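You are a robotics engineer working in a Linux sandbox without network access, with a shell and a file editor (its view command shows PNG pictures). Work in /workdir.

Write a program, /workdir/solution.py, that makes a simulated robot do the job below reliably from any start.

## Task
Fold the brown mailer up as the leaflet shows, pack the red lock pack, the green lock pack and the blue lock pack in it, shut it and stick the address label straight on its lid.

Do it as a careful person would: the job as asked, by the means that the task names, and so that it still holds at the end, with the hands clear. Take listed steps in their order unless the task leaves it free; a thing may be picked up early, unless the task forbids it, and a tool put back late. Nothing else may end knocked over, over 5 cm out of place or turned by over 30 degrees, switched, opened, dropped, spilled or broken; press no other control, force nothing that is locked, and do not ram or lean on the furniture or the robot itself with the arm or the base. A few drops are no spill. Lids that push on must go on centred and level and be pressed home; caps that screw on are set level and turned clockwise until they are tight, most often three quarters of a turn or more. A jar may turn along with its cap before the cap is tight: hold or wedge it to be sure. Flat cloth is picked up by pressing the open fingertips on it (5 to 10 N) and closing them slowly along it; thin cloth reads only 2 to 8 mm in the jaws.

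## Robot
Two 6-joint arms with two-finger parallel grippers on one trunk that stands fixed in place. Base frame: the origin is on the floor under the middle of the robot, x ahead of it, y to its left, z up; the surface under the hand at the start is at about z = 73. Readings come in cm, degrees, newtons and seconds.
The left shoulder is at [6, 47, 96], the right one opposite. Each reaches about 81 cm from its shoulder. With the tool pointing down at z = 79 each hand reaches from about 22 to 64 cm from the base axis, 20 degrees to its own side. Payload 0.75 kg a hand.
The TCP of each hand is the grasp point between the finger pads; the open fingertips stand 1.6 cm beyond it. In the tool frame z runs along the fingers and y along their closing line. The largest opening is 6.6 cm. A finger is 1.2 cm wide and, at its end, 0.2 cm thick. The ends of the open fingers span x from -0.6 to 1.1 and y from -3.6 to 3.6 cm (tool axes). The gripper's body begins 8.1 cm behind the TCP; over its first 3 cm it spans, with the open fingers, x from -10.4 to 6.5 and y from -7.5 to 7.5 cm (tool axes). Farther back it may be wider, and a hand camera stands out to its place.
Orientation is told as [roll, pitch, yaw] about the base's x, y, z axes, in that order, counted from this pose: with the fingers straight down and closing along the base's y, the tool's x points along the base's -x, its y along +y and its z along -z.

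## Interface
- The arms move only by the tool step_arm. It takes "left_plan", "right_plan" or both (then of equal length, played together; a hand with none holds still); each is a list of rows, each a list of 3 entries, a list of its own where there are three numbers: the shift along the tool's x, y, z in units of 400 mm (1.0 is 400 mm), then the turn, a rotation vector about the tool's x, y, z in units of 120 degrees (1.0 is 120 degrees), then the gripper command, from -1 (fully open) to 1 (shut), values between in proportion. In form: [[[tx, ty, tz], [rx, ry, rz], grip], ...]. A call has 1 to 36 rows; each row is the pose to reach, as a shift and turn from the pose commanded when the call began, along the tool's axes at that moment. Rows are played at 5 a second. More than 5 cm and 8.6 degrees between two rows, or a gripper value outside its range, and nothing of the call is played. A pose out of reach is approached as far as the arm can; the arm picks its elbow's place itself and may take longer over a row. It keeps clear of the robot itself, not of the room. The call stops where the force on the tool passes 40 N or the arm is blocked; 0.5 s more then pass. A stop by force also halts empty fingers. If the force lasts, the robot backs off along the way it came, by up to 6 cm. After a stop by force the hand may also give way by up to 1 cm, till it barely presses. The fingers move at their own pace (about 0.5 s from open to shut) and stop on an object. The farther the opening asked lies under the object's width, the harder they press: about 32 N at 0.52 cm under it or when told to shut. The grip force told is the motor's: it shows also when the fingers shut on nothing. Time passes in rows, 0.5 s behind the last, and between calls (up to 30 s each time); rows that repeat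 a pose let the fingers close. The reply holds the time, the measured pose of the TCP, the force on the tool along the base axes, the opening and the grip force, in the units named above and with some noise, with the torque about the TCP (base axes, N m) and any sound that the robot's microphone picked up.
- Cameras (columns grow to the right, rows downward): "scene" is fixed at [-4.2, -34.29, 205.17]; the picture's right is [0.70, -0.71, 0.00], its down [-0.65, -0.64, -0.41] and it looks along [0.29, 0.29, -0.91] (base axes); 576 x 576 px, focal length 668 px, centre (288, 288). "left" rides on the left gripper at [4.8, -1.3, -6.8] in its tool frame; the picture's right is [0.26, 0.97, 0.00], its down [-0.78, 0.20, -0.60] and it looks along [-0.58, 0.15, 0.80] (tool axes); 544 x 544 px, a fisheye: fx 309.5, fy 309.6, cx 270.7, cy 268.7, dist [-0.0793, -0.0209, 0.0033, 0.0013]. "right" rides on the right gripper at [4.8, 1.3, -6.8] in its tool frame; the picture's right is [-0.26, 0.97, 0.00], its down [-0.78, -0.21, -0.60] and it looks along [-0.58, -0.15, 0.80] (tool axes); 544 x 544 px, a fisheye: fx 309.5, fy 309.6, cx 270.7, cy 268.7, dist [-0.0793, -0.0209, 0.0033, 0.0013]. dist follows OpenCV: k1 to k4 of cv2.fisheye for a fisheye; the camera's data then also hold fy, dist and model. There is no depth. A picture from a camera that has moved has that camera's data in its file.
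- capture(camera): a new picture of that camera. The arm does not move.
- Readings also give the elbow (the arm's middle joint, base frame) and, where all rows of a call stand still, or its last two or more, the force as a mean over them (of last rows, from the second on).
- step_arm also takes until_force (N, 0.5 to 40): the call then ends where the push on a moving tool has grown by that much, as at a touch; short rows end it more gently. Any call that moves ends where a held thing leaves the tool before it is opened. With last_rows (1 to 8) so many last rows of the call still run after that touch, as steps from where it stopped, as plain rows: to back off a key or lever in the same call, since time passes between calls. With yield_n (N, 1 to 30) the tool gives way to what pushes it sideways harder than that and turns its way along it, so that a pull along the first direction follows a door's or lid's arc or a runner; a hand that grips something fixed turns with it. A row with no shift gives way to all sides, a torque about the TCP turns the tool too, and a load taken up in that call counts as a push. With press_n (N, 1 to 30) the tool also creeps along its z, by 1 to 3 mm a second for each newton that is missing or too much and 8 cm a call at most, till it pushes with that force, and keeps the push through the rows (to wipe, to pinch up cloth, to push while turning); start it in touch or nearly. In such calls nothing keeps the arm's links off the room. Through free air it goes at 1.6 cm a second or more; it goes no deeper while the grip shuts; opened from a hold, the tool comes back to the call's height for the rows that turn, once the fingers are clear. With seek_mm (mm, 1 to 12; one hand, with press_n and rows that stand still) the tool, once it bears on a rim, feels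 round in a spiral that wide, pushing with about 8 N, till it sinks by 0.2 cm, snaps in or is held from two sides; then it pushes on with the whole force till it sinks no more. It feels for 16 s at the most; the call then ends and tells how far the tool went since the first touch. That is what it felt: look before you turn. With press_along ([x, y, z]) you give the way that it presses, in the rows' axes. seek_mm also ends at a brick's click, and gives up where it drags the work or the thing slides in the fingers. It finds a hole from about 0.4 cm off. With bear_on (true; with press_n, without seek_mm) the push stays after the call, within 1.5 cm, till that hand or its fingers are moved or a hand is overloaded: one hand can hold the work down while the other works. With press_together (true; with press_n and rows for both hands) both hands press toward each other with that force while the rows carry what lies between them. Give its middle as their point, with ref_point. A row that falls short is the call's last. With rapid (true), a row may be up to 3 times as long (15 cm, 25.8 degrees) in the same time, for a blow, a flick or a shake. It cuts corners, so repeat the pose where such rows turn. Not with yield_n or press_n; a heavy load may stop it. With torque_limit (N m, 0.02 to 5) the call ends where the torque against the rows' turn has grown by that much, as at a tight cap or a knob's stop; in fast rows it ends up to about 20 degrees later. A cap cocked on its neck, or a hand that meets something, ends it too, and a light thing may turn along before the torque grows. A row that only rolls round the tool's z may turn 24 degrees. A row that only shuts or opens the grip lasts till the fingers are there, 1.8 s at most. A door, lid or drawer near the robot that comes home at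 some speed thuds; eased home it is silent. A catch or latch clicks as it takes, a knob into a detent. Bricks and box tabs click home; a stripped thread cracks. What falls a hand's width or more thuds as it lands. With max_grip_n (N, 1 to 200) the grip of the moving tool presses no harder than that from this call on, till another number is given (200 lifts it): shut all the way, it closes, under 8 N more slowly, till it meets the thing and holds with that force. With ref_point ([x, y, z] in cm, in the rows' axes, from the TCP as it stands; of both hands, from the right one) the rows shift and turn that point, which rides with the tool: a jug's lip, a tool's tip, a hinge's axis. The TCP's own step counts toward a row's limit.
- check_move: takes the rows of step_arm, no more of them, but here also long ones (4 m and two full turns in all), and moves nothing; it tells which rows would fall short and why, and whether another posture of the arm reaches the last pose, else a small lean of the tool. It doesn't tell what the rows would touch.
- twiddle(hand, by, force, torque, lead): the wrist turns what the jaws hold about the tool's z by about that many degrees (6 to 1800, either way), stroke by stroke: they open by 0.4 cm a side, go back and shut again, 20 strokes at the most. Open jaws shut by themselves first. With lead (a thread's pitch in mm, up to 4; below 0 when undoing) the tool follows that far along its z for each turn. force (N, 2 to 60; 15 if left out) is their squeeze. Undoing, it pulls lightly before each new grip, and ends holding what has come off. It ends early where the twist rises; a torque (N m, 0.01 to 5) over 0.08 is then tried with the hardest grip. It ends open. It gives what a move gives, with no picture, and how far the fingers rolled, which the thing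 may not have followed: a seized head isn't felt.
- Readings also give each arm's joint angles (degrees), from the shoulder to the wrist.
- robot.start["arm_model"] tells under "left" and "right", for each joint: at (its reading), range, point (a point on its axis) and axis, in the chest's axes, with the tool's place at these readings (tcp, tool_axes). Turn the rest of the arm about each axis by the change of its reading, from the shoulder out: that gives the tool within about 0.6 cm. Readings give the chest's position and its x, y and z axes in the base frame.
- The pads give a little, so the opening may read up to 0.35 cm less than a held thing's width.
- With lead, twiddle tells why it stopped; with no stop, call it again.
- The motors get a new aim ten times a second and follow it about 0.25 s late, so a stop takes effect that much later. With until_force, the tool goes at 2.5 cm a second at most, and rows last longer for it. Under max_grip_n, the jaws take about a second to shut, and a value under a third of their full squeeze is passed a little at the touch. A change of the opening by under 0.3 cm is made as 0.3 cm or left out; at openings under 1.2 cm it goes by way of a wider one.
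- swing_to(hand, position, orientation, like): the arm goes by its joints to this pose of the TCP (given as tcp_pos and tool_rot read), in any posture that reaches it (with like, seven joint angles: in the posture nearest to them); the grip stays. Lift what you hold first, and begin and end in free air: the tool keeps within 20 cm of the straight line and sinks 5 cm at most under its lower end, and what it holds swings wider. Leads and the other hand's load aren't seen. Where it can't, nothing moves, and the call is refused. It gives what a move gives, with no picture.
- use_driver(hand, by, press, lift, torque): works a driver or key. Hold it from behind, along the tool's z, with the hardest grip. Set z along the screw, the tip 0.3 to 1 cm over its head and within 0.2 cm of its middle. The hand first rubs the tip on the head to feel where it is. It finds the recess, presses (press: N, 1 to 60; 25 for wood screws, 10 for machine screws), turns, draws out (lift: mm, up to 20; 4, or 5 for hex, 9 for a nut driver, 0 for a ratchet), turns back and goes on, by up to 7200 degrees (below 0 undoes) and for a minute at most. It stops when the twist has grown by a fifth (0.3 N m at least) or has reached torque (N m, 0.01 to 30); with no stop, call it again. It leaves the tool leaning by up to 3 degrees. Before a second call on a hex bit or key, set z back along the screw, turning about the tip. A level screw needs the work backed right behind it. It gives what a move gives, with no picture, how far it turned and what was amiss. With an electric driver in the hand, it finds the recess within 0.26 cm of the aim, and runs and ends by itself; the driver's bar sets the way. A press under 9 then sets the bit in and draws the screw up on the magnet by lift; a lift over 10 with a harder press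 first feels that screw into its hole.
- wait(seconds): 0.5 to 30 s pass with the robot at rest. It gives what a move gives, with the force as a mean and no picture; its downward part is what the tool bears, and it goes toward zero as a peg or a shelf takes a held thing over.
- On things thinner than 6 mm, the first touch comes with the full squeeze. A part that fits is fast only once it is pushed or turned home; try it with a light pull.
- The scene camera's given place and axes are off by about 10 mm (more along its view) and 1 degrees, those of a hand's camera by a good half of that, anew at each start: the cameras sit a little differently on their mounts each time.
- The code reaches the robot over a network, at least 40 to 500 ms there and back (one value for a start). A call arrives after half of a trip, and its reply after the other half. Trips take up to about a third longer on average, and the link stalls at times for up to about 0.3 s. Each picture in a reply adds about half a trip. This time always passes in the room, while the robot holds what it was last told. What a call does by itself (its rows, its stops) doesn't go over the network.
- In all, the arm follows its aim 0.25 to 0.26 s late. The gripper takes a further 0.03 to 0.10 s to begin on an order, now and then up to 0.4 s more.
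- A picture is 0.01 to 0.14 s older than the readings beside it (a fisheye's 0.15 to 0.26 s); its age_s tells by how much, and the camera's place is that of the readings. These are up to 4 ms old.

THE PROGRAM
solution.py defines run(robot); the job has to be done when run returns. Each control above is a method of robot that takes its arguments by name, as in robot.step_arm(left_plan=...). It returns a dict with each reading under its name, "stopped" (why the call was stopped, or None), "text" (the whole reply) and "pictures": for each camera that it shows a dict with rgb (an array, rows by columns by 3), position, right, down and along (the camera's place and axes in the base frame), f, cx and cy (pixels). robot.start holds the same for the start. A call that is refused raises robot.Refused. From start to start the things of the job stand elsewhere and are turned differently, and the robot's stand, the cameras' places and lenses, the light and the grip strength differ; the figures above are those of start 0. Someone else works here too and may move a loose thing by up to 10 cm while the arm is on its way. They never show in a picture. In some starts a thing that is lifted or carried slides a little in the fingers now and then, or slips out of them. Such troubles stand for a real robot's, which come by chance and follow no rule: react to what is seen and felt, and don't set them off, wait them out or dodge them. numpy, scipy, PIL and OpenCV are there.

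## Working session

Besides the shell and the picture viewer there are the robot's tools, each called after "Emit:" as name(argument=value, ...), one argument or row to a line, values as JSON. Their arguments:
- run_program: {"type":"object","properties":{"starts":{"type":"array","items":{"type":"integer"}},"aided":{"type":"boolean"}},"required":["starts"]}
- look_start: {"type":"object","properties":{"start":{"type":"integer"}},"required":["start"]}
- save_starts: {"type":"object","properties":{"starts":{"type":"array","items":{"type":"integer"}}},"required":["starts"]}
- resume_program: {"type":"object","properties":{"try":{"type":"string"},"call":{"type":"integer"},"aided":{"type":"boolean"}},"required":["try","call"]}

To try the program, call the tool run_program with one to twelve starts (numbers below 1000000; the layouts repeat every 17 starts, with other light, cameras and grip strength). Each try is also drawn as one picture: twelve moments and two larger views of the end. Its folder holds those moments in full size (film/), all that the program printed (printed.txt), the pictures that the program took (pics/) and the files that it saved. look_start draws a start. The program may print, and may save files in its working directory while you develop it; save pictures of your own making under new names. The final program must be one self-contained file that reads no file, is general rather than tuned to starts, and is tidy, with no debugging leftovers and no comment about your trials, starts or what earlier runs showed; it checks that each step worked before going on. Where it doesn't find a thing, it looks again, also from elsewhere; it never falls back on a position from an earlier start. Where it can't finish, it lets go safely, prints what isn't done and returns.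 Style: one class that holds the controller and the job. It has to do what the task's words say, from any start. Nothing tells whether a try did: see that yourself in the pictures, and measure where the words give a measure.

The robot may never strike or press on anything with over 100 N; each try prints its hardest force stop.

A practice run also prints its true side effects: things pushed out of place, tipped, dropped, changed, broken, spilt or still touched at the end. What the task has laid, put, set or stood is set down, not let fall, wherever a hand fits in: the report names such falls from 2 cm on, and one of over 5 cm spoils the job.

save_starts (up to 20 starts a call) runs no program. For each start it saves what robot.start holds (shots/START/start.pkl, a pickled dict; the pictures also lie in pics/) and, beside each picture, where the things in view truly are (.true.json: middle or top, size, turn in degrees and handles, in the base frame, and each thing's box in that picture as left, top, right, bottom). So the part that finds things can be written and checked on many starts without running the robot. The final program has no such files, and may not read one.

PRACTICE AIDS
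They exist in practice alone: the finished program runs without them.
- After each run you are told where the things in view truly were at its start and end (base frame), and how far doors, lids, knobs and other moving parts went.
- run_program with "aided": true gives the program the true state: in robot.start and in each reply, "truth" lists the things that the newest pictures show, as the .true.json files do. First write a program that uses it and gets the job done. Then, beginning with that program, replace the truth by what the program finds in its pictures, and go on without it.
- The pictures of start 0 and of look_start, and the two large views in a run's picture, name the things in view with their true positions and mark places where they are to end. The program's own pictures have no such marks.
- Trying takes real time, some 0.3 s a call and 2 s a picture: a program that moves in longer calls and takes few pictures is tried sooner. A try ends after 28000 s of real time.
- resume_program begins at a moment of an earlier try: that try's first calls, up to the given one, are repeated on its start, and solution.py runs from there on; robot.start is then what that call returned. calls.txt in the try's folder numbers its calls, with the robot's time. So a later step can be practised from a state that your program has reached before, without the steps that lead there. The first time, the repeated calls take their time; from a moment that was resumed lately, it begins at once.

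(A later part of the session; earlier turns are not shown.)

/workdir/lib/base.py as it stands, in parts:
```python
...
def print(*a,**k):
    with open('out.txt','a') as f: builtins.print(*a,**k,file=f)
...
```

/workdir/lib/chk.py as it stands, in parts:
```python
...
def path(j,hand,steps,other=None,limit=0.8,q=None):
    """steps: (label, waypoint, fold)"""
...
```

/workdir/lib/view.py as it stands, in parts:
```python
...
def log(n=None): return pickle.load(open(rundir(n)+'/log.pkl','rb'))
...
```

```bash
cd /workdir && cat src/25_things.py; sed -n '1,/== clear_table/p;/== fold_right_side/,$p' runs/097_start44/out.txt | cut -c1-220
```

```text
    # ------------------------------------------------------------------ packs and label in pictures

    @staticmethod
    def patches(view, colour):
        """The pixels of each patch that has a pack's colour; the thin rim round its print shows that only faintly."""
        warm, red = view['warm'], view['red']
        strength = np.minimum(*{'red': (red / 0.7, warm / 0.7), 'green': (-red / 0.4, (warm - red) / 0.1),
                                'blue': (-warm / 0.55, (red - warm) / 0.25)}[colour])
        strength = strength * (view['hidden'] < 0.5) * (view['light'] > 2.6)
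        strong, faint = strength > 1, (strength > 0.4) & (view['light'] > 4.0)
        faint &= ~binary_dilation(strong, iterations=3)
        count, parts = cv2.connectedComponents(binary_dilation(strong | faint, iterations=3).astype(np.uint8))
        return [np.argwhere((parts == part) & (strong | faint))[:, ::-1]
                for part in np.flatnonzero(np.bincount(parts[strong], minlength=count) > 60)]

    def on_level(self, view, pixels, height):
        """The points that these pixels show, if they lie this high over the table."""
        eye, rays = view['pose'][:3, 3], self.rays(view, pixels)
        return eye + rays * ((TABLE + height - eye[2]) / np.minimum(rays[..., 2:], -1e-3))

    def see_pack(self, view, colour, level=None):
        """A pack's pose from its outline and how well that is seen, or None; it may lie on another pack."""
        others, sights = [pack for name, pack in self.packs.items() if name != colour], []
        for pixels in self.patches(view, colour):
            x, y, _ = self.on_level(view, pixels, PACK[2]).mean(0)
            tops = [pack[2, 3] + PACK[2] - TABLE for pack in others if np.hypot(*pack[:2, 3] - [x, y]) < 8]
            if 14 < x < 72 and -28 < y < 44:
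                for height in [0.0, *tops] if level is None else [level]:
                    pose, score = self.fit_pack(view, pixels, height)
                    gaps = [pack[:3, 3] - pose[:3, 3] for pack in others]
                    clash = any(abs(gap[2]) < 1 and np.hypot(*gap[:2]) < 4.2 for gap in gaps)
                    borne = height < 1 or any(gap[2] < -1 and np.hypot(*gap[:2]) < 3.5 for gap in gaps)
                    sights.append((pose, score * (1 if borne and not clash else 0.5)))
        return max((sight for sight in sights if sight[1] > 0), key=lambda sight: sight[1], default=None)

    def fit_pack(self, view, pixels, level):
        """The pack that fits a patch best, and a score that is 0 unless its outline and its white print show."""
        def filled(points):
            hull = cv2.convexHull(np.round(points * 8).astype(np.int32))
            return cv2.fillConvexPoly(np.zeros(view['hidden'].shape, np.uint8), hull, 1, shift=3)

        def pose(x):
            return frame(turn([0, 0, x[2]]), [x[0], x[1], TABLE + level])

        def outline(x):
            return self.project(view, carry(pose(x), corners(PACK)))

        seen, clear = filled(pixels), view['hidden'] < 0.5
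        rim = np.argwhere(seen > cv2.erode(seen, np.ones((3, 3), np.uint8)))[::2, ::-1]
        free = self.sample(cv2.dilate(view['hidden'], np.ones((7, 7), np.uint8)), rim) < 0.5
        middle = self.on_level(view, rim, level + 1.5).mean(0)

        def misses(x):
            miss = outside(outline(x), rim)
            return np.r_[np.where(free, miss, np.maximum(miss, 0)), 0.3 * (x[:2] - middle[:2])]

        x = min((least_squares(misses, [*middle[:2], yaw], loss='soft_l1', x_scale=[1, 1, 15], max_nfev=20)
                 for yaw in (0, 60, 120)), key=lambda fit: fit.cost).x
        model, top = filled(outline(x)), filled(outline(x)[1::2]) & clear
        overlap = (seen & model)[clear].sum() / max(1, (seen | model)[clear].sum())
        shown = model[clear].sum() / max(1, model.sum())
        white = np.hypot(view['warm'] + 0.1, view['red'] + 0.04) < 0.3
        white &= view['light'] > np.median(self.sample(view['light'], pixels)) + 0.3
        printed = (white & top).sum() > 0.12 * top.sum()
        return pose(x), (overlap > 0.78 and shown > 0.6 and printed) * (overlap * shown) ** 3 * np.sqrt(seen.sum())

    def see_packs(self, views, colours=COLOURS):
        """Note the best sighting of each pack in these views; gives the colours that were seen."""
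        seen = []
        for colour in colours:
            sights = [sight for sight in (self.see_pack(view, colour) for view in views) if sight]
            if sights:
                self.packs[colour] = max(sights, key=lambda sight: sight[1])[0]
                seen.append(colour)
        return seen

    def spot_label(self, view):
        """Roughly where a view shows the white label on the dark top of its feeder, or None."""
        xs, ys = np.arange(10, 70, 0.25), np.arange(-62, -12, 0.25)
        grid = np.stack(np.meshgrid(xs, ys, TABLE + FEEDER[2], indexing='ij'), -1)[:, :, 0]
        pixels = self.project(view, grid)
        light = np.where(self.sample(view['hidden'], pixels, 1) > 0.5, np.nan, self.sample(view['light'], pixels))
        light = light.astype(np.float32)
        sides = [[(x, s * 2.6, x, s * 4.2) for x in np.linspace(-1, 4, 6)] for s in (1, -1)]
        sides += [[(4.0, y, x, y) for y in (-2.2, 0, 2.2) for x in (5.5, 8)],
                  [(x, y, 5.5, y) for x in (-4.1, -1.5) for y in (-2.6, 0, 2.6)]]
        best, most = None, 0.45
        for yaw in range(-75, 76, 5):
            def at(x, y):
                a, b = np.round(4 * turn([0, 0, yaw])[:2, :2] @ [x, y]).astype(int) + 40
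                return light[a:a + len(xs) - 80, b:b + len(ys) - 80]

            score = np.min([np.mean([np.minimum(at(*p[:2]) - at(*p[2:]), 1.5) for p in side], 0) for side in sides], 0)
            score = gaussian_filter(np.nan_to_num(score), 1)
            if score.max() > most:
                a, b = np.unravel_index(score.argmax(), score.shape)
                best, most = frame(turn([0, 0, yaw]), grid[a + 40, b + 40]), score.max()
        return best

    def fit_label(self, view, pose, spread):
        """Fit the label's pose to its edges (spread: how unsure its turn and shift are); None if they don't show."""
        ends = LABEL / 2 * [[1, 1, 0], [-1, 1, 0], [-1, -1, 0], [1, -1, 0], [1, 1, 0]]
        rim = np.concatenate([np.linspace(a, b, 17)[1:-1] for a, b in zip(ends, ends[1:])])
        outward = np.repeat([[0, 1, 0], [-1, 0, 0], [0, -1, 0], [1, 0, 0]], 15, 0)
        unprinted = cv2.morphologyEx(view['light'], cv2.MORPH_CLOSE, np.ones((9, 9), np.uint8))
        white = np.where(view['hidden'] > 0.5, np.nan, unprinted - 0.7 * view['card'])

        def moved(x):
            return pose @ frame(turn(x[:3] * spread[:3]), x[3:] * spread[3:])

        def contrast(x):
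            points = carry(moved(x), rim + np.array([-0.8, -0.35, 0.35])[:, None, None] * outward)
            deep, inner, outer = self.sample(white, self.project(view, points), np.nan)
            return np.nansum(np.clip(np.minimum(deep, inner) - outer, -0.3, 0.3))

        def misses(x):
            miss = ((self.project(view, carry(moved(x), rim)) - edge) * normal).sum(1)
            return np.r_[miss * found / scale, x]

        spread, shifts = np.array(spread, float), np.linspace(-2, 2, 13)
        x = max((np.array([0, 0, yaw, a, b, 0]) for yaw in np.linspace(-2, 2, 7) for a in shifts for b in shifts), key=contrast)
        for reach in (12, 8, 5, 3):
            pixels, ahead, beside = (self.project(view, carry(moved(x), rim + 0.1 * step))
                                     for step in (0, np.cross(UP, outward), outward))
            normal = unit(ahead - pixels)[:, ::-1] * [1, -1]
            normal *= np.sign(((beside - pixels) * normal).sum(1))[:, None]
            steps = np.arange(-reach - 3, reach + 3.1, 0.5)
            line = self.sample(white, pixels[:, None] + steps[:, None] * normal[:, None], np.nan)
            drop = np.nan_to_num(np.minimum(line[:, :-12] - line[:, 12:], line[:, 3:-9] - line[:, 9:-3]))
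            drop *= line[:, :-12] > np.percentile(np.nan_to_num(line[:, 0]), 75) - 0.45
            best = (drop * (1 - 0.4 * (steps[6:-6] / reach) ** 2)).argmax(1)
            edge, found = pixels + steps[6:-6][best][:, None] * normal, drop[np.arange(len(rim)), best] > 0.08
            scale = max(1.0, reach / 4)
            x = least_squares(misses, x, loss='cauchy').x
        good = (found & (np.abs(misses(x)[:-6]) < 1.5)).reshape(4, 15).sum(1)
        return moved(x) if good.sum() >= 22 and min(good[0], good[2], max(good[1], good[3])) >= 4 else None
   calibrated [ 0.4 -0.4  0.3 -0.1  0.4  0.6  0.7 -0.1] [0.8 1.  0.7 2.4 0.6 0.8 1.1 0.6 1.7 0.6] {'left': array([ 0.06, -0.42,  0.82,  0.29,  0.15,  2.26]), 'right': array([-0.94,  0.4 , -0.52,  2.08,  3.09,  0.73])} {'
== survey @20 t=26.4 12:59
   edges 384 435
  look14 [ 29.5 -11.9] 9.8 err [-0.8  0.1 -0.2]
   edges 347 369
  look16 [28.2 -2.7] 1.3 err [-0.7  0.1 -0.7]
   edges 334 356
  look18 [27.8 -1.7] 0.3 err [-0.7  0.2 -0.7]
   edges 344 356
  look22 [27.8 -1.7] 0.3 err [-0.7  0.2 -0.7]
== clear_table @62 t=104.5 13:01
== fold_right_side @351 t=802.9 13:19
FailedError the red pack was not found
  pic97 : Lwing 11, Rtop 81, lid -31, Ltop 82, Rback ear 90, Router 90, Rinner 98, Rfront ear 90 | box 32.0 -5.5 73.1 -7.0 tilt 0
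  pic100 : Rtop 81, lid -31, Lwing 11, Rback ear 90, Router 90, Rinner 98, Ltop 82, Rfront ear 90, Louter 90 | box 32.0 -5.5 73.1 -7.0 tilt 0
end @382 t=851.9
```

```bash
cd /workdir && cat > tmp/pk.py <<'E'
import sys; sys.path.insert(0,'lib')
import view,numpy as np
np.set_printoptions(precision=1,suppress=True,linewidth=200)
L=view.log(sys.argv[1]); a,b=int(sys.argv[2]),int(sys.argv[3])
for i in range(a,min(b,len(L))):
    e=L[i]; T={t['name'].split()[0]:(t['centre'],t['yaw'],t.get('tilt')) for t in e['truth'] or [] if 'pack' in t['name']}
    P={k:(p[:3,3].round(1).tolist(),round(np.degrees(np.arctan2(p[1,0],p[0,0])))) for k,p in e['state']['packs'].items()}
    print(i,e['cam'],e['tag'],'\n    est',P,'\n    true',T, 'tcp',e['now']['left_tcp_pos'])
E
python3 tmp/pk.py 97_34 9 40; python3 lib/view.py 97_34 "range(22,34)" 4 400
```

```text
9 right None 
    est {} 
    true {'red': ([24.1, 25.1, 74.0], -94.0, 0), 'green': ([34.4, 27.2, 74.0], 88.0, 0), 'blue': ([49.9, 16.1, 74.0], -44.0, 0)} tcp [31.08, 17.61, 86.56]
10 left None 
    est {} 
    true {'red': ([24.1, 25.1, 74.0], -94.0, 0), 'green': ([34.4, 27.2, 74.0], 88.0, 0), 'blue': ([49.9, 16.1, 74.0], -44.0, 0)} tcp [38.58, 20.32, 94.25]
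11 right None 
    est {'red': ([23.7, 25.3, 73.0], -4), 'green': ([34.3, 27.5, 73.0], 178), 'blue': ([50.0, 16.1, 73.0], 47)} 
    true {'red': ([24.1, 25.1, 74.0], -94.0, 0), 'green': ([34.4, 27.2, 74.0], 88.0, 0), 'blue': ([49.9, 16.1, 74.0], -44.0, 0)} tcp [38.63, 20.29, 94.28]
12 left survey 
    est {'red': ([23.7, 25.3, 73.0], -4), 'green': ([34.3, 27.5, 73.0], 178), 'blue': ([50.0, 16.1, 73.0], 47)} 
    true {'red': ([24.1, 25.1, 74.0], -94.0, 0), 'green': ([34.4, 27.2, 74.0], 88.0, 0), 'blue': ([49.9, 16.1, 74.0], -44.0, 0)} tcp [49.88, 16.08, 83.16]
13 left survey 
    est {'red': ([23.7, 25.3, 73.0], -4), 'green': ([34.3, 27.5, 73.0], 178), 'blue': ([49.8, 16.2, 73.0], 46)} 
    true {'red': ([24.1, 25.1, 74.0], -94.0, 0), 'green': ([34.4, 27.2, 74.0], 88.0, 0), 'blue': ([57.6, 12.5, 74.0], -45.0, 0)} tcp [49.82, 15.98, 83.3]
14 left survey 
    est {'red': ([23.7, 25.3, 73.0], -4), 'green': ([34.3, 27.5, 73.0], 178), 'blue': ([57.8, 12.5, 73.0], 45)} 
    true {'red': ([24.1, 25.1, 74.0], -94.0, 0), 'green': ([34.4, 27.2, 74.0], 88.0, 0), 'blue': ([51.2, 12.1, 74.0], -45.0, 0)} tcp [38.58, 20.33, 94.47]
15 left survey 
    est {'red': ([23.7, 25.3, 73.0], -4), 'green': ([34.3, 27.5, 73.0], 178), 'blue': ([57.8, 12.5, 73.0], 45)} 
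    true {'red': ([24.1, 25.1, 74.0], -94.0, 0), 'green': ([34.4, 27.2, 74.0], 88.0, 0), 'blue': ([51.2, 12.1, 74.0], -45.0, 0)} tcp [50.82, 18.03, 92.22]
16 left survey 
    est {'red': ([23.7, 25.3, 73.0], -4), 'green': ([34.3, 27.5, 73.0], 178), 'blue': ([51.2, 11.9, 73.0], 45)} 
    true {'red': ([24.1, 25.1, 74.0], -94.0, 0), 'green': ([34.4, 27.2, 74.0], 88.0, 0), 'blue': ([51.2, 12.1, 74.0], -45.0, 0)} tcp [50.99, 11.83, 83.12]
17 left survey 
    est {'red': ([23.7, 25.3, 73.0], -4), 'green': ([34.3, 27.5, 73.0], 178), 'blue': ([55.8, 27.5, 73.0], 0)} 
    true {'red': ([24.1, 25.1, 74.0], -94.0, 0), 'green': ([34.4, 27.2, 74.0], 88.0, 0), 'blue': ([55.4, 27.7, 74.0], -90.0, 0)} tcp [24.38, 25.74, 82.9]
18 left survey 
    est {'red': ([55.8, 20.5, 73.0], 180), 'green': ([34.3, 27.5, 73.0], 178), 'blue': ([55.8, 27.5, 73.0], 0)} 
    true {'red': ([56.4, 20.3, 75.3], 92.0, 18), 'green': ([52.7, 17.1, 74.0], 24.0, 0), 'blue': ([55.4, 27.7, 74.0], -90.0, 0)} tcp [32.89, 19.94, 94.14]
19 right survey 
    est {'red': ([55.8, 20.5, 73.0], 180), 'green': ([34.3, 27.5, 73.0], 178), 'blue': ([55.8, 27.5, 73.0], 0)} 
    true {'red': ([56.4, 20.3, 75.3], 92.0, 18), 'green': ([52.7, 17.1, 74.0], 24.0, 0), 'blue': ([55.4, 27.7, 74.0], -90.0, 0)} tcp [32.89, 19.94, 94.14]
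20 left survey 
    est {'red': ([55.8, 20.5, 73.0], 180), 'green': ([34.3, 27.5, 73.0], 178), 'blue': ([55.8, 27.5, 73.0], 0)} 
    true {'red': ([56.4, 20.3, 75.3], 92.0, 18), 'green': ([52.7, 17.1, 74.0], 24.0, 0), 'blue': ([55.4, 27.7, 74.0], -90.0, 0)} tcp [32.81, 19.9, 94.24]
21 right survey 
    est {'red': ([55.8, 20.5, 73.0], 180), 'green': ([34.3, 27.5, 73.0], 178), 'blue': ([55.8, 27.5, 73.0], 0)} 
    true {'red': ([56.4, 20.3, 75.3], 92.0, 18), 'green': ([52.7, 17.1, 74.0], 24.0, 0), 'blue': ([55.4, 27.7, 74.0], -90.0, 0)} tcp [32.81, 19.9, 94.24]
22 left survey 
    est {'red': ([55.8, 20.5, 73.0], 180), 'green': ([34.3, 27.5, 73.0], 178), 'blue': ([55.8, 27.5, 73.0], 0)} 
    true {'red': ([56.4, 20.3, 75.3], 92.0, 18), 'green': ([52.7, 17.1, 74.0], 24.0, 0), 'blue': ([55.4, 27.7, 74.0], -90.0, 0)} tcp [34.49, 27.72, 83.04]
23 left survey 
    est {'red': ([55.8, 20.5, 73.0], 180), 'green': ([34.3, 27.5, 73.0], 178), 'blue': ([55.8, 27.5, 73.0], 0)} 
    true {'red': ([56.4, 20.3, 75.3], 92.0, 18), 'green': ([52.7, 17.1, 74.0], 24.0, 0), 'blue': ([55.4, 27.7, 74.0], -90.0, 0)} tcp [38.8, 20.09, 94.36]
24 left survey 
    est {'red': ([55.8, 20.5, 73.0], 180), 'green': ([52.7, 17.0, 73.0], 115), 'blue': ([55.8, 27.5, 73.0], 0)} 
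    true {'red': ([56.4, 20.3, 75.3], 92.0, 18), 'green': ([52.7, 17.1, 74.0], 24.0, 0), 'blue': ([55.4, 27.7, 74.0], -90.0, 0)} tcp [52.89, 16.86, 83.16]
25 left survey 
    est {'red': ([55.8, 20.5, 73.0], 180), 'green': ([52.6, 17.1, 73.0], 115), 'blue': ([55.8, 27.5, 73.0], 0)} 
    true {'red': ([56.6, 20.4, 75.1], 91.0, 15), 'green': ([51.7, 16.7, 74.0], 25.0, 0), 'blue': ([55.4, 27.7, 74.0], -90.0, 0)} tcp [52.35, 17.11, 82.55]
26 left survey 
    est {'red': ([55.8, 20.5, 73.0], 180), 'green': ([51.6, 16.7, 73.0], 115), 'blue': ([55.8, 27.5, 73.0], 0)} 
    true {'red': ([58.0, 20.9, 74.0], 89.0, 0), 'green': ([52.3, 17.2, 75.4], 85.0, 90), 'blue': ([55.4, 27.7, 74.0], -90.0, 0)} tcp [51.25, 16.67, 82.34]
27 left survey 
    est {'red': ([55.8, 20.5, 73.0], 180), 'green': ([51.6, 16.7, 73.0], 115), 'blue': ([55.8, 27.5, 73.0], 0)} 
    true {'red': ([58.0, 20.9, 74.0], 89.0, 0), 'green': ([52.3, 17.2, 75.4], 85.0, 90), 'blue': ([55.4, 27.7, 74.0], -90.0, 0)} tcp [38.06, 20.48, 93.64]
28 left survey 
    est {'red': ([55.8, 20.5, 73.0], 180), 'green': ([51.6, 16.7, 73.0], 115), 'blue': ([55.8, 27.5, 73.0], 0)} 
    true {'red': ([58.0, 20.9, 74.0], 89.0, 0), 'green': ([52.3, 17.2, 75.4], 85.0, 90), 'blue': ([55.4, 27.7, 74.0], -90.0, 0)} tcp [50.57, 18.12, 91.52]
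29 left survey 
    est {'red': ([55.8, 20.5, 73.0], 180), 'green': ([51.6, 16.7, 73.0], 115), 'blue': ([55.8, 27.5, 73.0], 0)} 
    true {'red': ([58.0, 20.9, 74.0], 89.0, 0), 'green': ([52.3, 17.2, 75.4], 85.0, 90), 'blue': ([55.4, 27.7, 74.0], -90.0, 0)} tcp [30.04, 24.96, 90.13]
30 left survey 
    est {'red': ([55.8, 20.5, 73.0], 180), 'green': ([51.6, 16.7, 73.0], 115), 'blue': ([55.8, 27.5, 73.0], 0)} 
    true {'red': ([58.0, 20.9, 74.0], 89.0, 0), 'green': ([52.3, 17.2, 75.4], 85.0, 90), 'blue': ([55.4, 27.7, 74.0], -90.0, 0)} tcp [43.72, 24.3, 93.9]
31 left survey 
    est {'red': ([55.8, 20.5, 73.0], 180), 'green': ([51.6, 16.7, 73.0], 115), 'blue': ([55.8, 27.5, 73.0], 0)} 
    true {'red': ([58.0, 20.9, 74.0], 89.0, 0), 'green': ([52.3, 17.2, 75.4], 85.0, 90), 'blue': ([55.4, 27.7, 74.0], -90.0, 0)} tcp [36.24, 4.47, 97.69]
32 scene survey 
    est {'red': ([55.8, 20.5, 73.0], 180), 'green': ([51.6, 16.7, 73.0], 115), 'blue': ([55.8, 27.5, 73.0], 0)} 
    true {'red': ([58.0, 20.9, 74.0], 89.0, 0), 'green': ([52.3, 17.2, 75.4], 85.0, 90), 'blue': ([55.4, 27.7, 74.0], -90.0, 0)} tcp [36.24, 4.47, 97.69]
33 left survey 
    est {'red': ([55.8, 20.5, 73.0], 180), 'green': ([51.6, 16.7, 73.0], 115), 'blue': ([55.8, 27.5, 73.0], 0)} 
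    true {'red': ([58.0, 20.9, 74.0], 89.0, 0), 'green': ([52.3, 17.2, 75.4], 85.0, 90), 'blue': ([55.4, 27.7, 74.0], -90.0, 0)} tcp [36.24, 4.47, 97.69]
34 right survey 
    est {'red': ([55.8, 20.5, 73.0], 180), 'green': ([51.6, 16.7, 73.0], 115), 'blue': ([55.8, 27.5, 73.0], 0)} 
    true {'red': ([58.0, 20.9, 74.0], 89.0, 0), 'green': ([52.3, 17.2, 75.4], 85.0, 90), 'blue': ([55.4, 27.7, 74.0], -90.0, 0)} tcp [36.24, 4.47, 97.69]
35 scene survey 
    est {'red': ([55.8, 20.5, 73.0], 180), 'green': ([51.6, 16.7, 73.0], 115), 'blue': ([55.8, 27.5, 73.0], 0)} 
    true {'red': ([58.0, 20.9, 74.0], 89.0, 0), 'green': ([52.3, 17.2, 75.4], 85.0, 90), 'blue': ([55.4, 27.7, 74.0], -90.0, 0)} tcp [32.85, 19.82, 94.21]
36 left survey 
    est {'red': ([55.8, 20.5, 73.0], 180), 'green': ([51.6, 16.7, 73.0], 115), 'blue': ([55.8, 27.5, 73.0], 0)} 
    true {'red': ([58.0, 20.9, 74.0], 89.0, 0), 'green': ([52.3, 17.2, 75.4], 85.0, 90), 'blue': ([55.4, 27.7, 74.0], -90.0, 0)} tcp [32.85, 19.82, 94.21]
37 right survey 
    est {'red': ([55.8, 20.5, 73.0], 180), 'green': ([51.6, 16.7, 73.0], 115), 'blue': ([55.8, 27.5, 73.0], 0)} 
    true {'red': ([58.0, 20.9, 74.0], 89.0, 0), 'green': ([52.3, 17.2, 75.4], 85.0, 90), 'blue': ([55.4, 27.7, 74.0], -90.0, 0)} tcp [32.85, 19.82, 94.21]
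```

View /workdir/tmp/a.png

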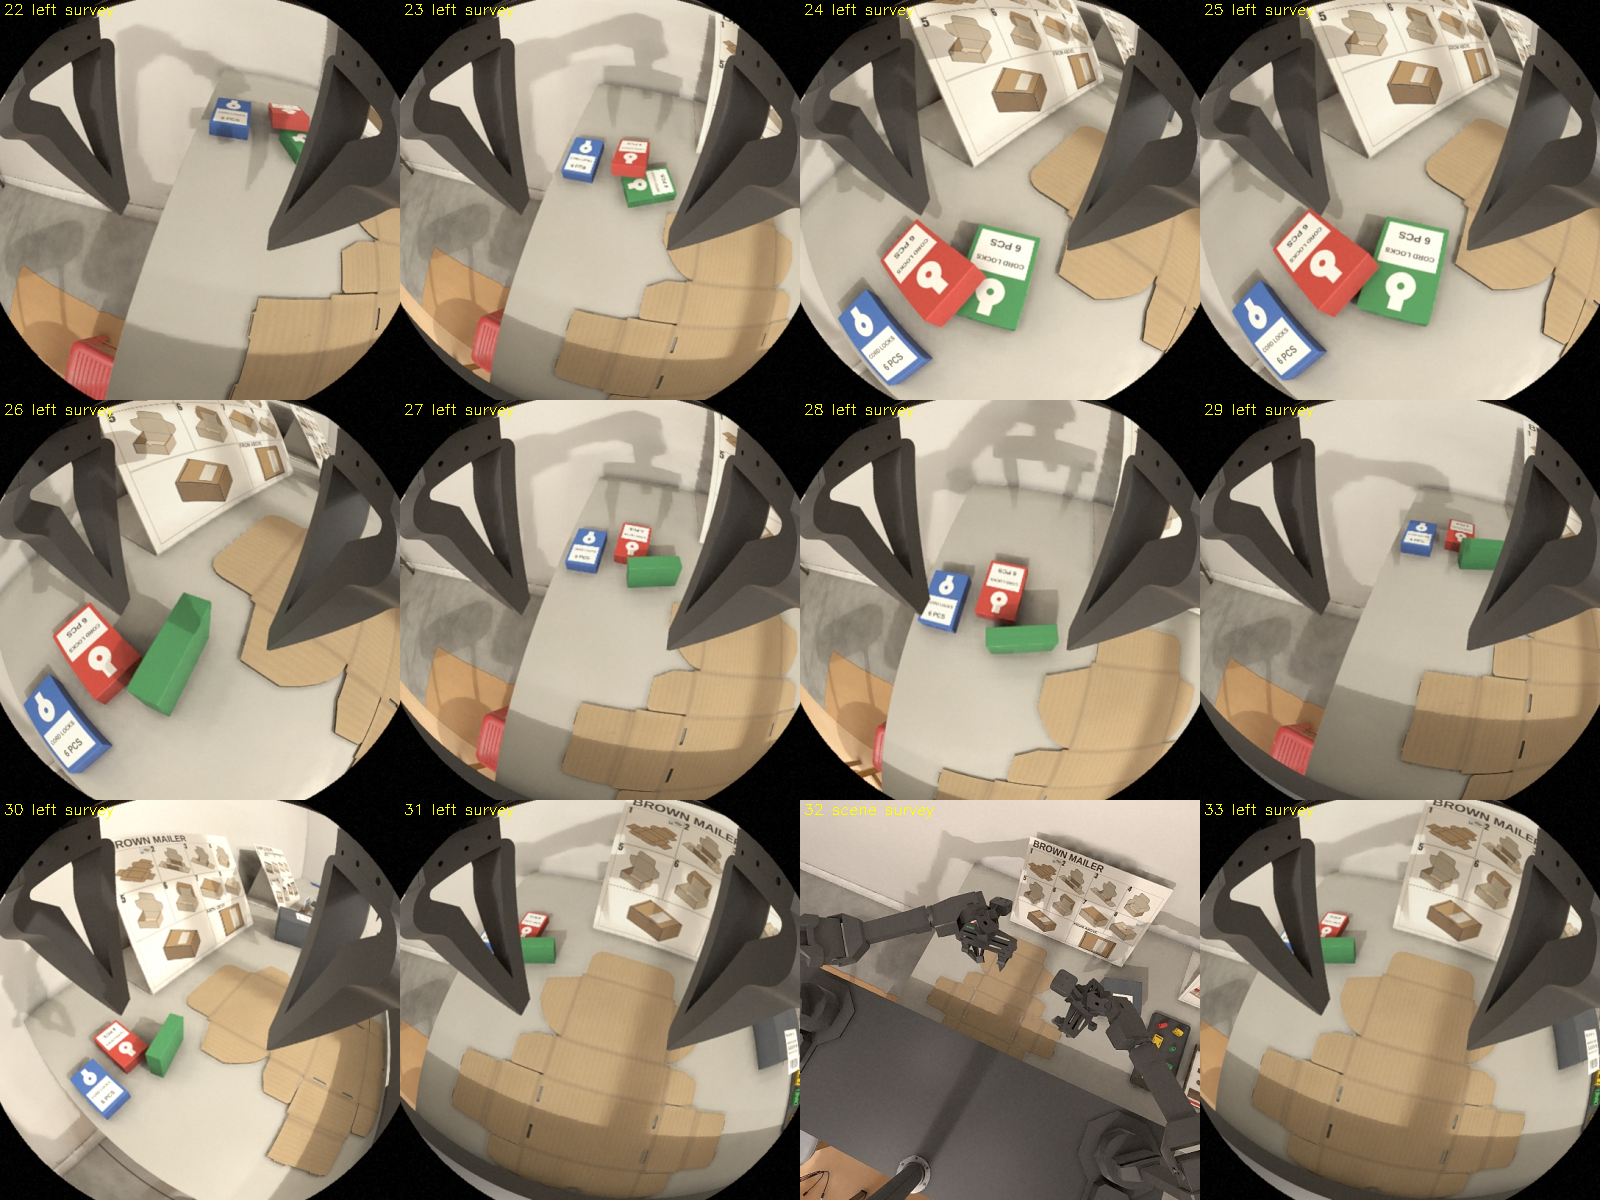

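```bash
cd /workdir && python3 tmp/pk.py 97_44 10 24 | cut -c1-200; echo ....; python3 tmp/pk.py 97_44 86 101| cut -c1-200; python3 lib/view.py 97_44 "range(86,98)" 4 400
```

```text
10 left None 
    est {} 
    true {'red': ([28.2, 17.7, 74.0], -17.0, 0), 'green': ([41.7, 15.7, 74.0], 69.0, 0), 'blue': ([63.7, 17.7, 74.0], 58.0, 0)} tcp [39.04, 19.83, 94.59]
11 right None 
    est {'red': ([27.5, 17.9, 73.0], 72), 'green': ([41.2, 15.6, 73.0], -22), 'blue': ([63.3, 17.5, 73.0], 150)} 
    true {'red': ([28.2, 17.7, 74.0], -17.0, 0), 'green': ([41.7, 15.7, 74.0], 69.0, 0), 'blue': ([63.7, 17.7, 74.0], 58.0, 0)} tcp [39.07, 19.81, 94.6]
12 left survey 
    est {'red': ([27.5, 17.9, 73.0], 72), 'green': ([41.2, 15.6, 73.0], -22), 'blue': ([63.3, 17.5, 73.0], 150)} 
    true {'red': ([28.2, 17.7, 74.0], -17.0, 0), 'green': ([41.7, 15.7, 74.0], 69.0, 0), 'blue': ([63.7, 17.7, 74.0], 58.0, 0)} tcp [28.19, 18.55, 83.11]
13 left survey 
    est {'red': ([55.8, 16.4, 73.0], 180), 'green': ([41.2, 15.6, 73.0], -22), 'blue': ([63.3, 17.5, 73.0], 150)} 
    true {'red': ([56.5, 16.2, 75.0], 91.0, 17), 'green': ([45.0, 13.1, 74.0], 33.0, 0), 'blue': ([64.3, 17.3, 74.0], 57.0, 0)} tcp [33.46, 16.81, 94.64]
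14 right survey 
    est {'red': ([55.8, 16.4, 73.0], 180), 'green': ([41.2, 15.6, 73.0], -22), 'blue': ([63.3, 17.5, 73.0], 150)} 
    true {'red': ([56.5, 16.2, 75.0], 91.0, 17), 'green': ([45.0, 13.1, 74.0], 33.0, 0), 'blue': ([64.3, 17.3, 74.0], 57.0, 0)} tcp [33.46, 16.81, 94.64]
15 left survey 
    est {'red': ([55.8, 16.4, 73.0], 180), 'green': ([41.2, 15.6, 73.0], -22), 'blue': ([63.3, 17.5, 73.0], 150)} 
    true {'red': ([56.5, 16.2, 75.0], 91.0, 17), 'green': ([44.5, 14.8, 74.0], 32.0, 0), 'blue': ([64.3, 17.3, 74.0], 57.0, 0)} tcp [33.43, 16.74, 94.71]
16 right survey 
    est {'red': ([55.8, 16.4, 73.0], 180), 'green': ([41.2, 15.6, 73.0], -22), 'blue': ([63.3, 17.5, 73.0], 150)} 
    true {'red': ([56.5, 16.2, 75.0], 91.0, 17), 'green': ([44.5, 14.8, 74.0], 32.0, 0), 'blue': ([64.3, 17.3, 74.0], 57.0, 0)} tcp [33.43, 16.74, 94.71]
17 left survey 
    est {'red': ([55.8, 16.4, 73.0], 180), 'green': ([41.2, 15.6, 73.0], -22), 'blue': ([63.3, 17.5, 73.0], 150)} 
    true {'red': ([56.5, 16.2, 75.0], 91.0, 17), 'green': ([44.2, 15.3, 74.0], 31.0, 0), 'blue': ([64.3, 17.3, 74.0], 57.0, 0)} tcp [33.37, 16.72, 94.6]
18 right survey 
    est {'red': ([55.8, 16.4, 73.0], 180), 'green': ([41.2, 15.6, 73.0], -22), 'blue': ([63.3, 17.5, 73.0], 150)} 
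    true {'red': ([56.5, 16.2, 75.0], 91.0, 17), 'green': ([44.2, 15.3, 74.0], 31.0, 0), 'blue': ([64.3, 17.3, 74.0], 57.0, 0)} tcp [33.37, 16.72, 94.6]
19 left survey 
    est {'red': ([55.8, 16.4, 73.0], 180), 'green': ([41.2, 15.6, 73.0], -22), 'blue': ([63.3, 17.5, 73.0], 150)} 
    true {'red': ([56.5, 16.2, 75.0], 91.0, 17), 'green': ([44.2, 15.3, 74.0], 31.0, 0), 'blue': ([64.3, 17.3, 74.0], 57.0, 0)} tcp [42.12, 15.23, 83.36]
20 left survey 
    est {'red': ([55.8, 16.4, 73.0], 180), 'green': ([43.8, 15.3, 73.0], -59), 'blue': ([63.3, 17.5, 73.0], 150)} 
    true {'red': ([56.5, 16.2, 75.0], 91.0, 17), 'green': ([44.2, 15.3, 74.0], 31.0, 0), 'blue': ([64.3, 17.3, 74.0], 57.0, 0)} tcp [44.53, 14.87, 83.36]
21 left survey 
    est {'red': ([55.8, 16.4, 73.0], 180), 'green': ([55.8, 16.4, 75.0], 180), 'blue': ([63.3, 17.5, 73.0], 150)} 
    true {'red': ([56.8, 16.0, 75.0], 90.0, 17), 'green': ([56.2, 16.2, 76.9], -89.0, 17), 'blue': ([64.7, 17.1, 74.0], 57.0, 0)} tcp [33.42, 16.69, 94.61]
22 right survey 
    est {'red': ([55.8, 16.4, 73.0], 180), 'green': ([55.8, 16.4, 75.0], 180), 'blue': ([63.3, 17.5, 73.0], 150)} 
    true {'red': ([56.8, 16.0, 75.0], 90.0, 17), 'green': ([56.2, 16.2, 76.9], -89.0, 17), 'blue': ([64.7, 17.1, 74.0], 57.0, 0)} tcp [33.42, 16.69, 94.61]
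23 left clear_table 
    est {'red': ([55.8, 16.4, 73.0], 180), 'green': ([55.8, 16.4, 75.0], 180), 'blue': ([63.3, 17.5, 73.0], 150)} 
    true {'red': ([56.8, 16.0, 75.0], 90.0, 17), 'green': ([56.2, 16.2, 76.9], -89.0, 17), 'blue': ([64.7, 17.1, 74.0], 57.0, 0)} tcp [33.52, 16.75, 94.76]
....
86 left fold_right_ears 
    est {'red': ([55.8, 16.4, 73.0], 180), 'green': ([55.8, 16.4, 75.0], 180), 'blue': ([63.3, 17.5, 73.0], 150)} 
    true {'red': ([57.2, 15.9, 75.0], 92.0, 17), 'green': ([56.6, 16.0, 76.9], -87.0, 17), 'blue': ([64.9, 17.1, 74.0], 58.0, 0)} tcp [34.54, 16.75, 94.61]
87 right fold_right_ears 
    est {'red': ([55.8, 16.4, 73.0], 180), 'green': ([55.8, 16.4, 75.0], 180), 'blue': ([63.3, 17.5, 73.0], 150)} 
    true {'red': ([57.2, 15.9, 75.0], 92.0, 17), 'green': ([56.6, 16.0, 76.9], -87.0, 17), 'blue': ([64.9, 17.1, 74.0], 58.0, 0)} tcp [34.54, 16.75, 94.61]
88 left fold_right_side 
    est {'red': ([55.8, 16.4, 73.0], 180), 'green': ([55.8, 16.4, 75.0], 180), 'blue': ([63.3, 17.5, 73.0], 150)} 
    true {'red': ([57.2, 15.9, 75.0], 92.0, 17), 'green': ([56.6, 16.0, 76.9], -87.0, 17), 'blue': ([64.9, 17.1, 74.0], 58.0, 0)} tcp [55.39, 16.1, 85.13]
89 left fold_right_side 
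    est {'red': ([55.8, 16.4, 73.0], 180), 'green': ([55.8, 9.4, 73.0], 180), 'blue': ([63.3, 17.5, 73.0], 150)} 
    true {'red': ([57.4, 9.1, 74.0], 89.0, 0), 'green': ([57.1, 9.1, 76.0], -90.0, 0), 'blue': ([64.9, 17.2, 74.0], 57.0, 0)} tcp [56.24, 16.44, 83.44]
90 left fold_right_side 
    est {'red': ([55.8, 16.4, 73.0], 180), 'green': ([55.8, 9.4, 73.0], 180), 'blue': ([63.3, 17.5, 73.0], 150)} 
    true {'red': ([57.4, 9.1, 74.0], 89.0, 0), 'green': ([57.1, 9.1, 76.0], -90.0, 0), 'blue': ([64.9, 17.2, 74.0], 57.0, 0)} tcp [38.85, 19.99, 94.48]
91 left fold_right_side 
    est {'red': ([55.8, 16.4, 73.0], 180), 'green': ([55.8, 9.4, 73.0], 180), 'blue': ([63.3, 17.5, 73.0], 150)} 
    true {'red': ([57.4, 9.1, 74.0], 89.0, 0), 'green': ([57.1, 9.1, 76.0], -90.0, 0), 'blue': ([64.9, 17.2, 74.0], 57.0, 0)} tcp [51.19, 18.08, 92.41]
92 left fold_right_side 
    est {'red': ([55.8, 16.4, 73.0], 180), 'green': ([55.8, 9.4, 73.0], 180), 'blue': ([63.3, 17.5, 73.0], 150)} 
    true {'red': ([57.4, 9.1, 74.0], 89.0, 0), 'green': ([57.1, 9.1, 76.0], -90.0, 0), 'blue': ([64.9, 17.2, 74.0], 57.0, 0)} tcp [30.54, 23.94, 90.55]
93 left fold_right_side 
    est {'red': ([55.8, 16.4, 73.0], 180), 'green': ([55.8, 9.4, 73.0], 180), 'blue': ([63.3, 17.5, 73.0], 150)} 
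    true {'red': ([57.4, 9.1, 74.0], 89.0, 0), 'green': ([57.1, 9.1, 76.0], -90.0, 0), 'blue': ([64.9, 17.2, 74.0], 57.0, 0)} tcp [44.32, 23.97, 94.68]
94 left fold_right_side 
    est {'red': ([55.8, 16.4, 73.0], 180), 'green': ([55.8, 9.4, 73.0], 180), 'blue': ([63.3, 17.5, 73.0], 150)} 
    true {'red': ([57.4, 9.1, 74.0], 89.0, 0), 'green': ([57.1, 9.1, 76.0], -90.0, 0), 'blue': ([64.9, 17.2, 74.0], 57.0, 0)} tcp [36.87, 3.93, 98.46]
95 scene fold_right_side 
    est {'red': ([55.8, 16.4, 73.0], 180), 'green': ([55.8, 9.4, 73.0], 180), 'blue': ([63.3, 17.5, 73.0], 150)} 
    true {'red': ([57.4, 9.1, 74.0], 89.0, 0), 'green': ([57.1, 9.1, 76.0], -90.0, 0), 'blue': ([64.9, 17.2, 74.0], 57.0, 0)} tcp [36.87, 3.93, 98.46]
96 left fold_right_side 
    est {'red': ([55.8, 16.4, 73.0], 180), 'green': ([55.8, 9.4, 73.0], 180), 'blue': ([63.3, 17.5, 73.0], 150)} 
    true {'red': ([57.4, 9.1, 74.0], 89.0, 0), 'green': ([57.1, 9.1, 76.0], -90.0, 0), 'blue': ([64.9, 17.2, 74.0], 57.0, 0)} tcp [36.87, 3.93, 98.46]
97 right fold_right_side 
    est {'red': ([55.8, 16.4, 73.0], 180), 'green': ([55.8, 9.4, 73.0], 180), 'blue': ([63.3, 17.5, 73.0], 150)} 
    true {'red': ([57.4, 9.1, 74.0], 89.0, 0), 'green': ([57.1, 9.1, 76.0], -90.0, 0), 'blue': ([64.9, 17.2, 74.0], 57.0, 0)} tcp [36.87, 3.93, 98.46]
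98 scene fold_right_side 
    est {'red': ([55.8, 16.4, 73.0], 180), 'green': ([55.8, 9.4, 73.0], 180), 'blue': ([63.3, 17.5, 73.0], 150)} 
    true {'red': ([57.4, 9.1, 74.0], 89.0, 0), 'green': ([57.1, 9.1, 76.0], -90.0, 0), 'blue': ([64.9, 17.2, 74.0], 57.0, 0)} tcp [34.59, 16.88, 94.62]
99 left fold_right_side 
    est {'red': ([55.8, 16.4, 73.0], 180), 'green': ([55.8, 9.4, 73.0], 180), 'blue': ([63.3, 17.5, 73.0], 150)} 
    true {'red': ([57.4, 9.1, 74.0], 89.0, 0), 'green': ([57.1, 9.1, 76.0], -90.0, 0), 'blue': ([64.9, 17.2, 74.0], 57.0, 0)} tcp [34.59, 16.88, 94.62]
100 right fold_right_side 
    est {'red': ([55.8, 16.4, 73.0], 180), 'green': ([55.8, 9.4, 73.0], 180), 'blue': ([63.3, 17.5, 73.0], 150)} 
    true {'red': ([57.4, 9.1, 74.0], 89.0, 0), 'green': ([57.1, 9.1, 76.0], -90.0, 0), 'blue': ([64.9, 17.2, 74.0], 57.0, 0)} tcp [34.59, 16.88, 94.62]
```

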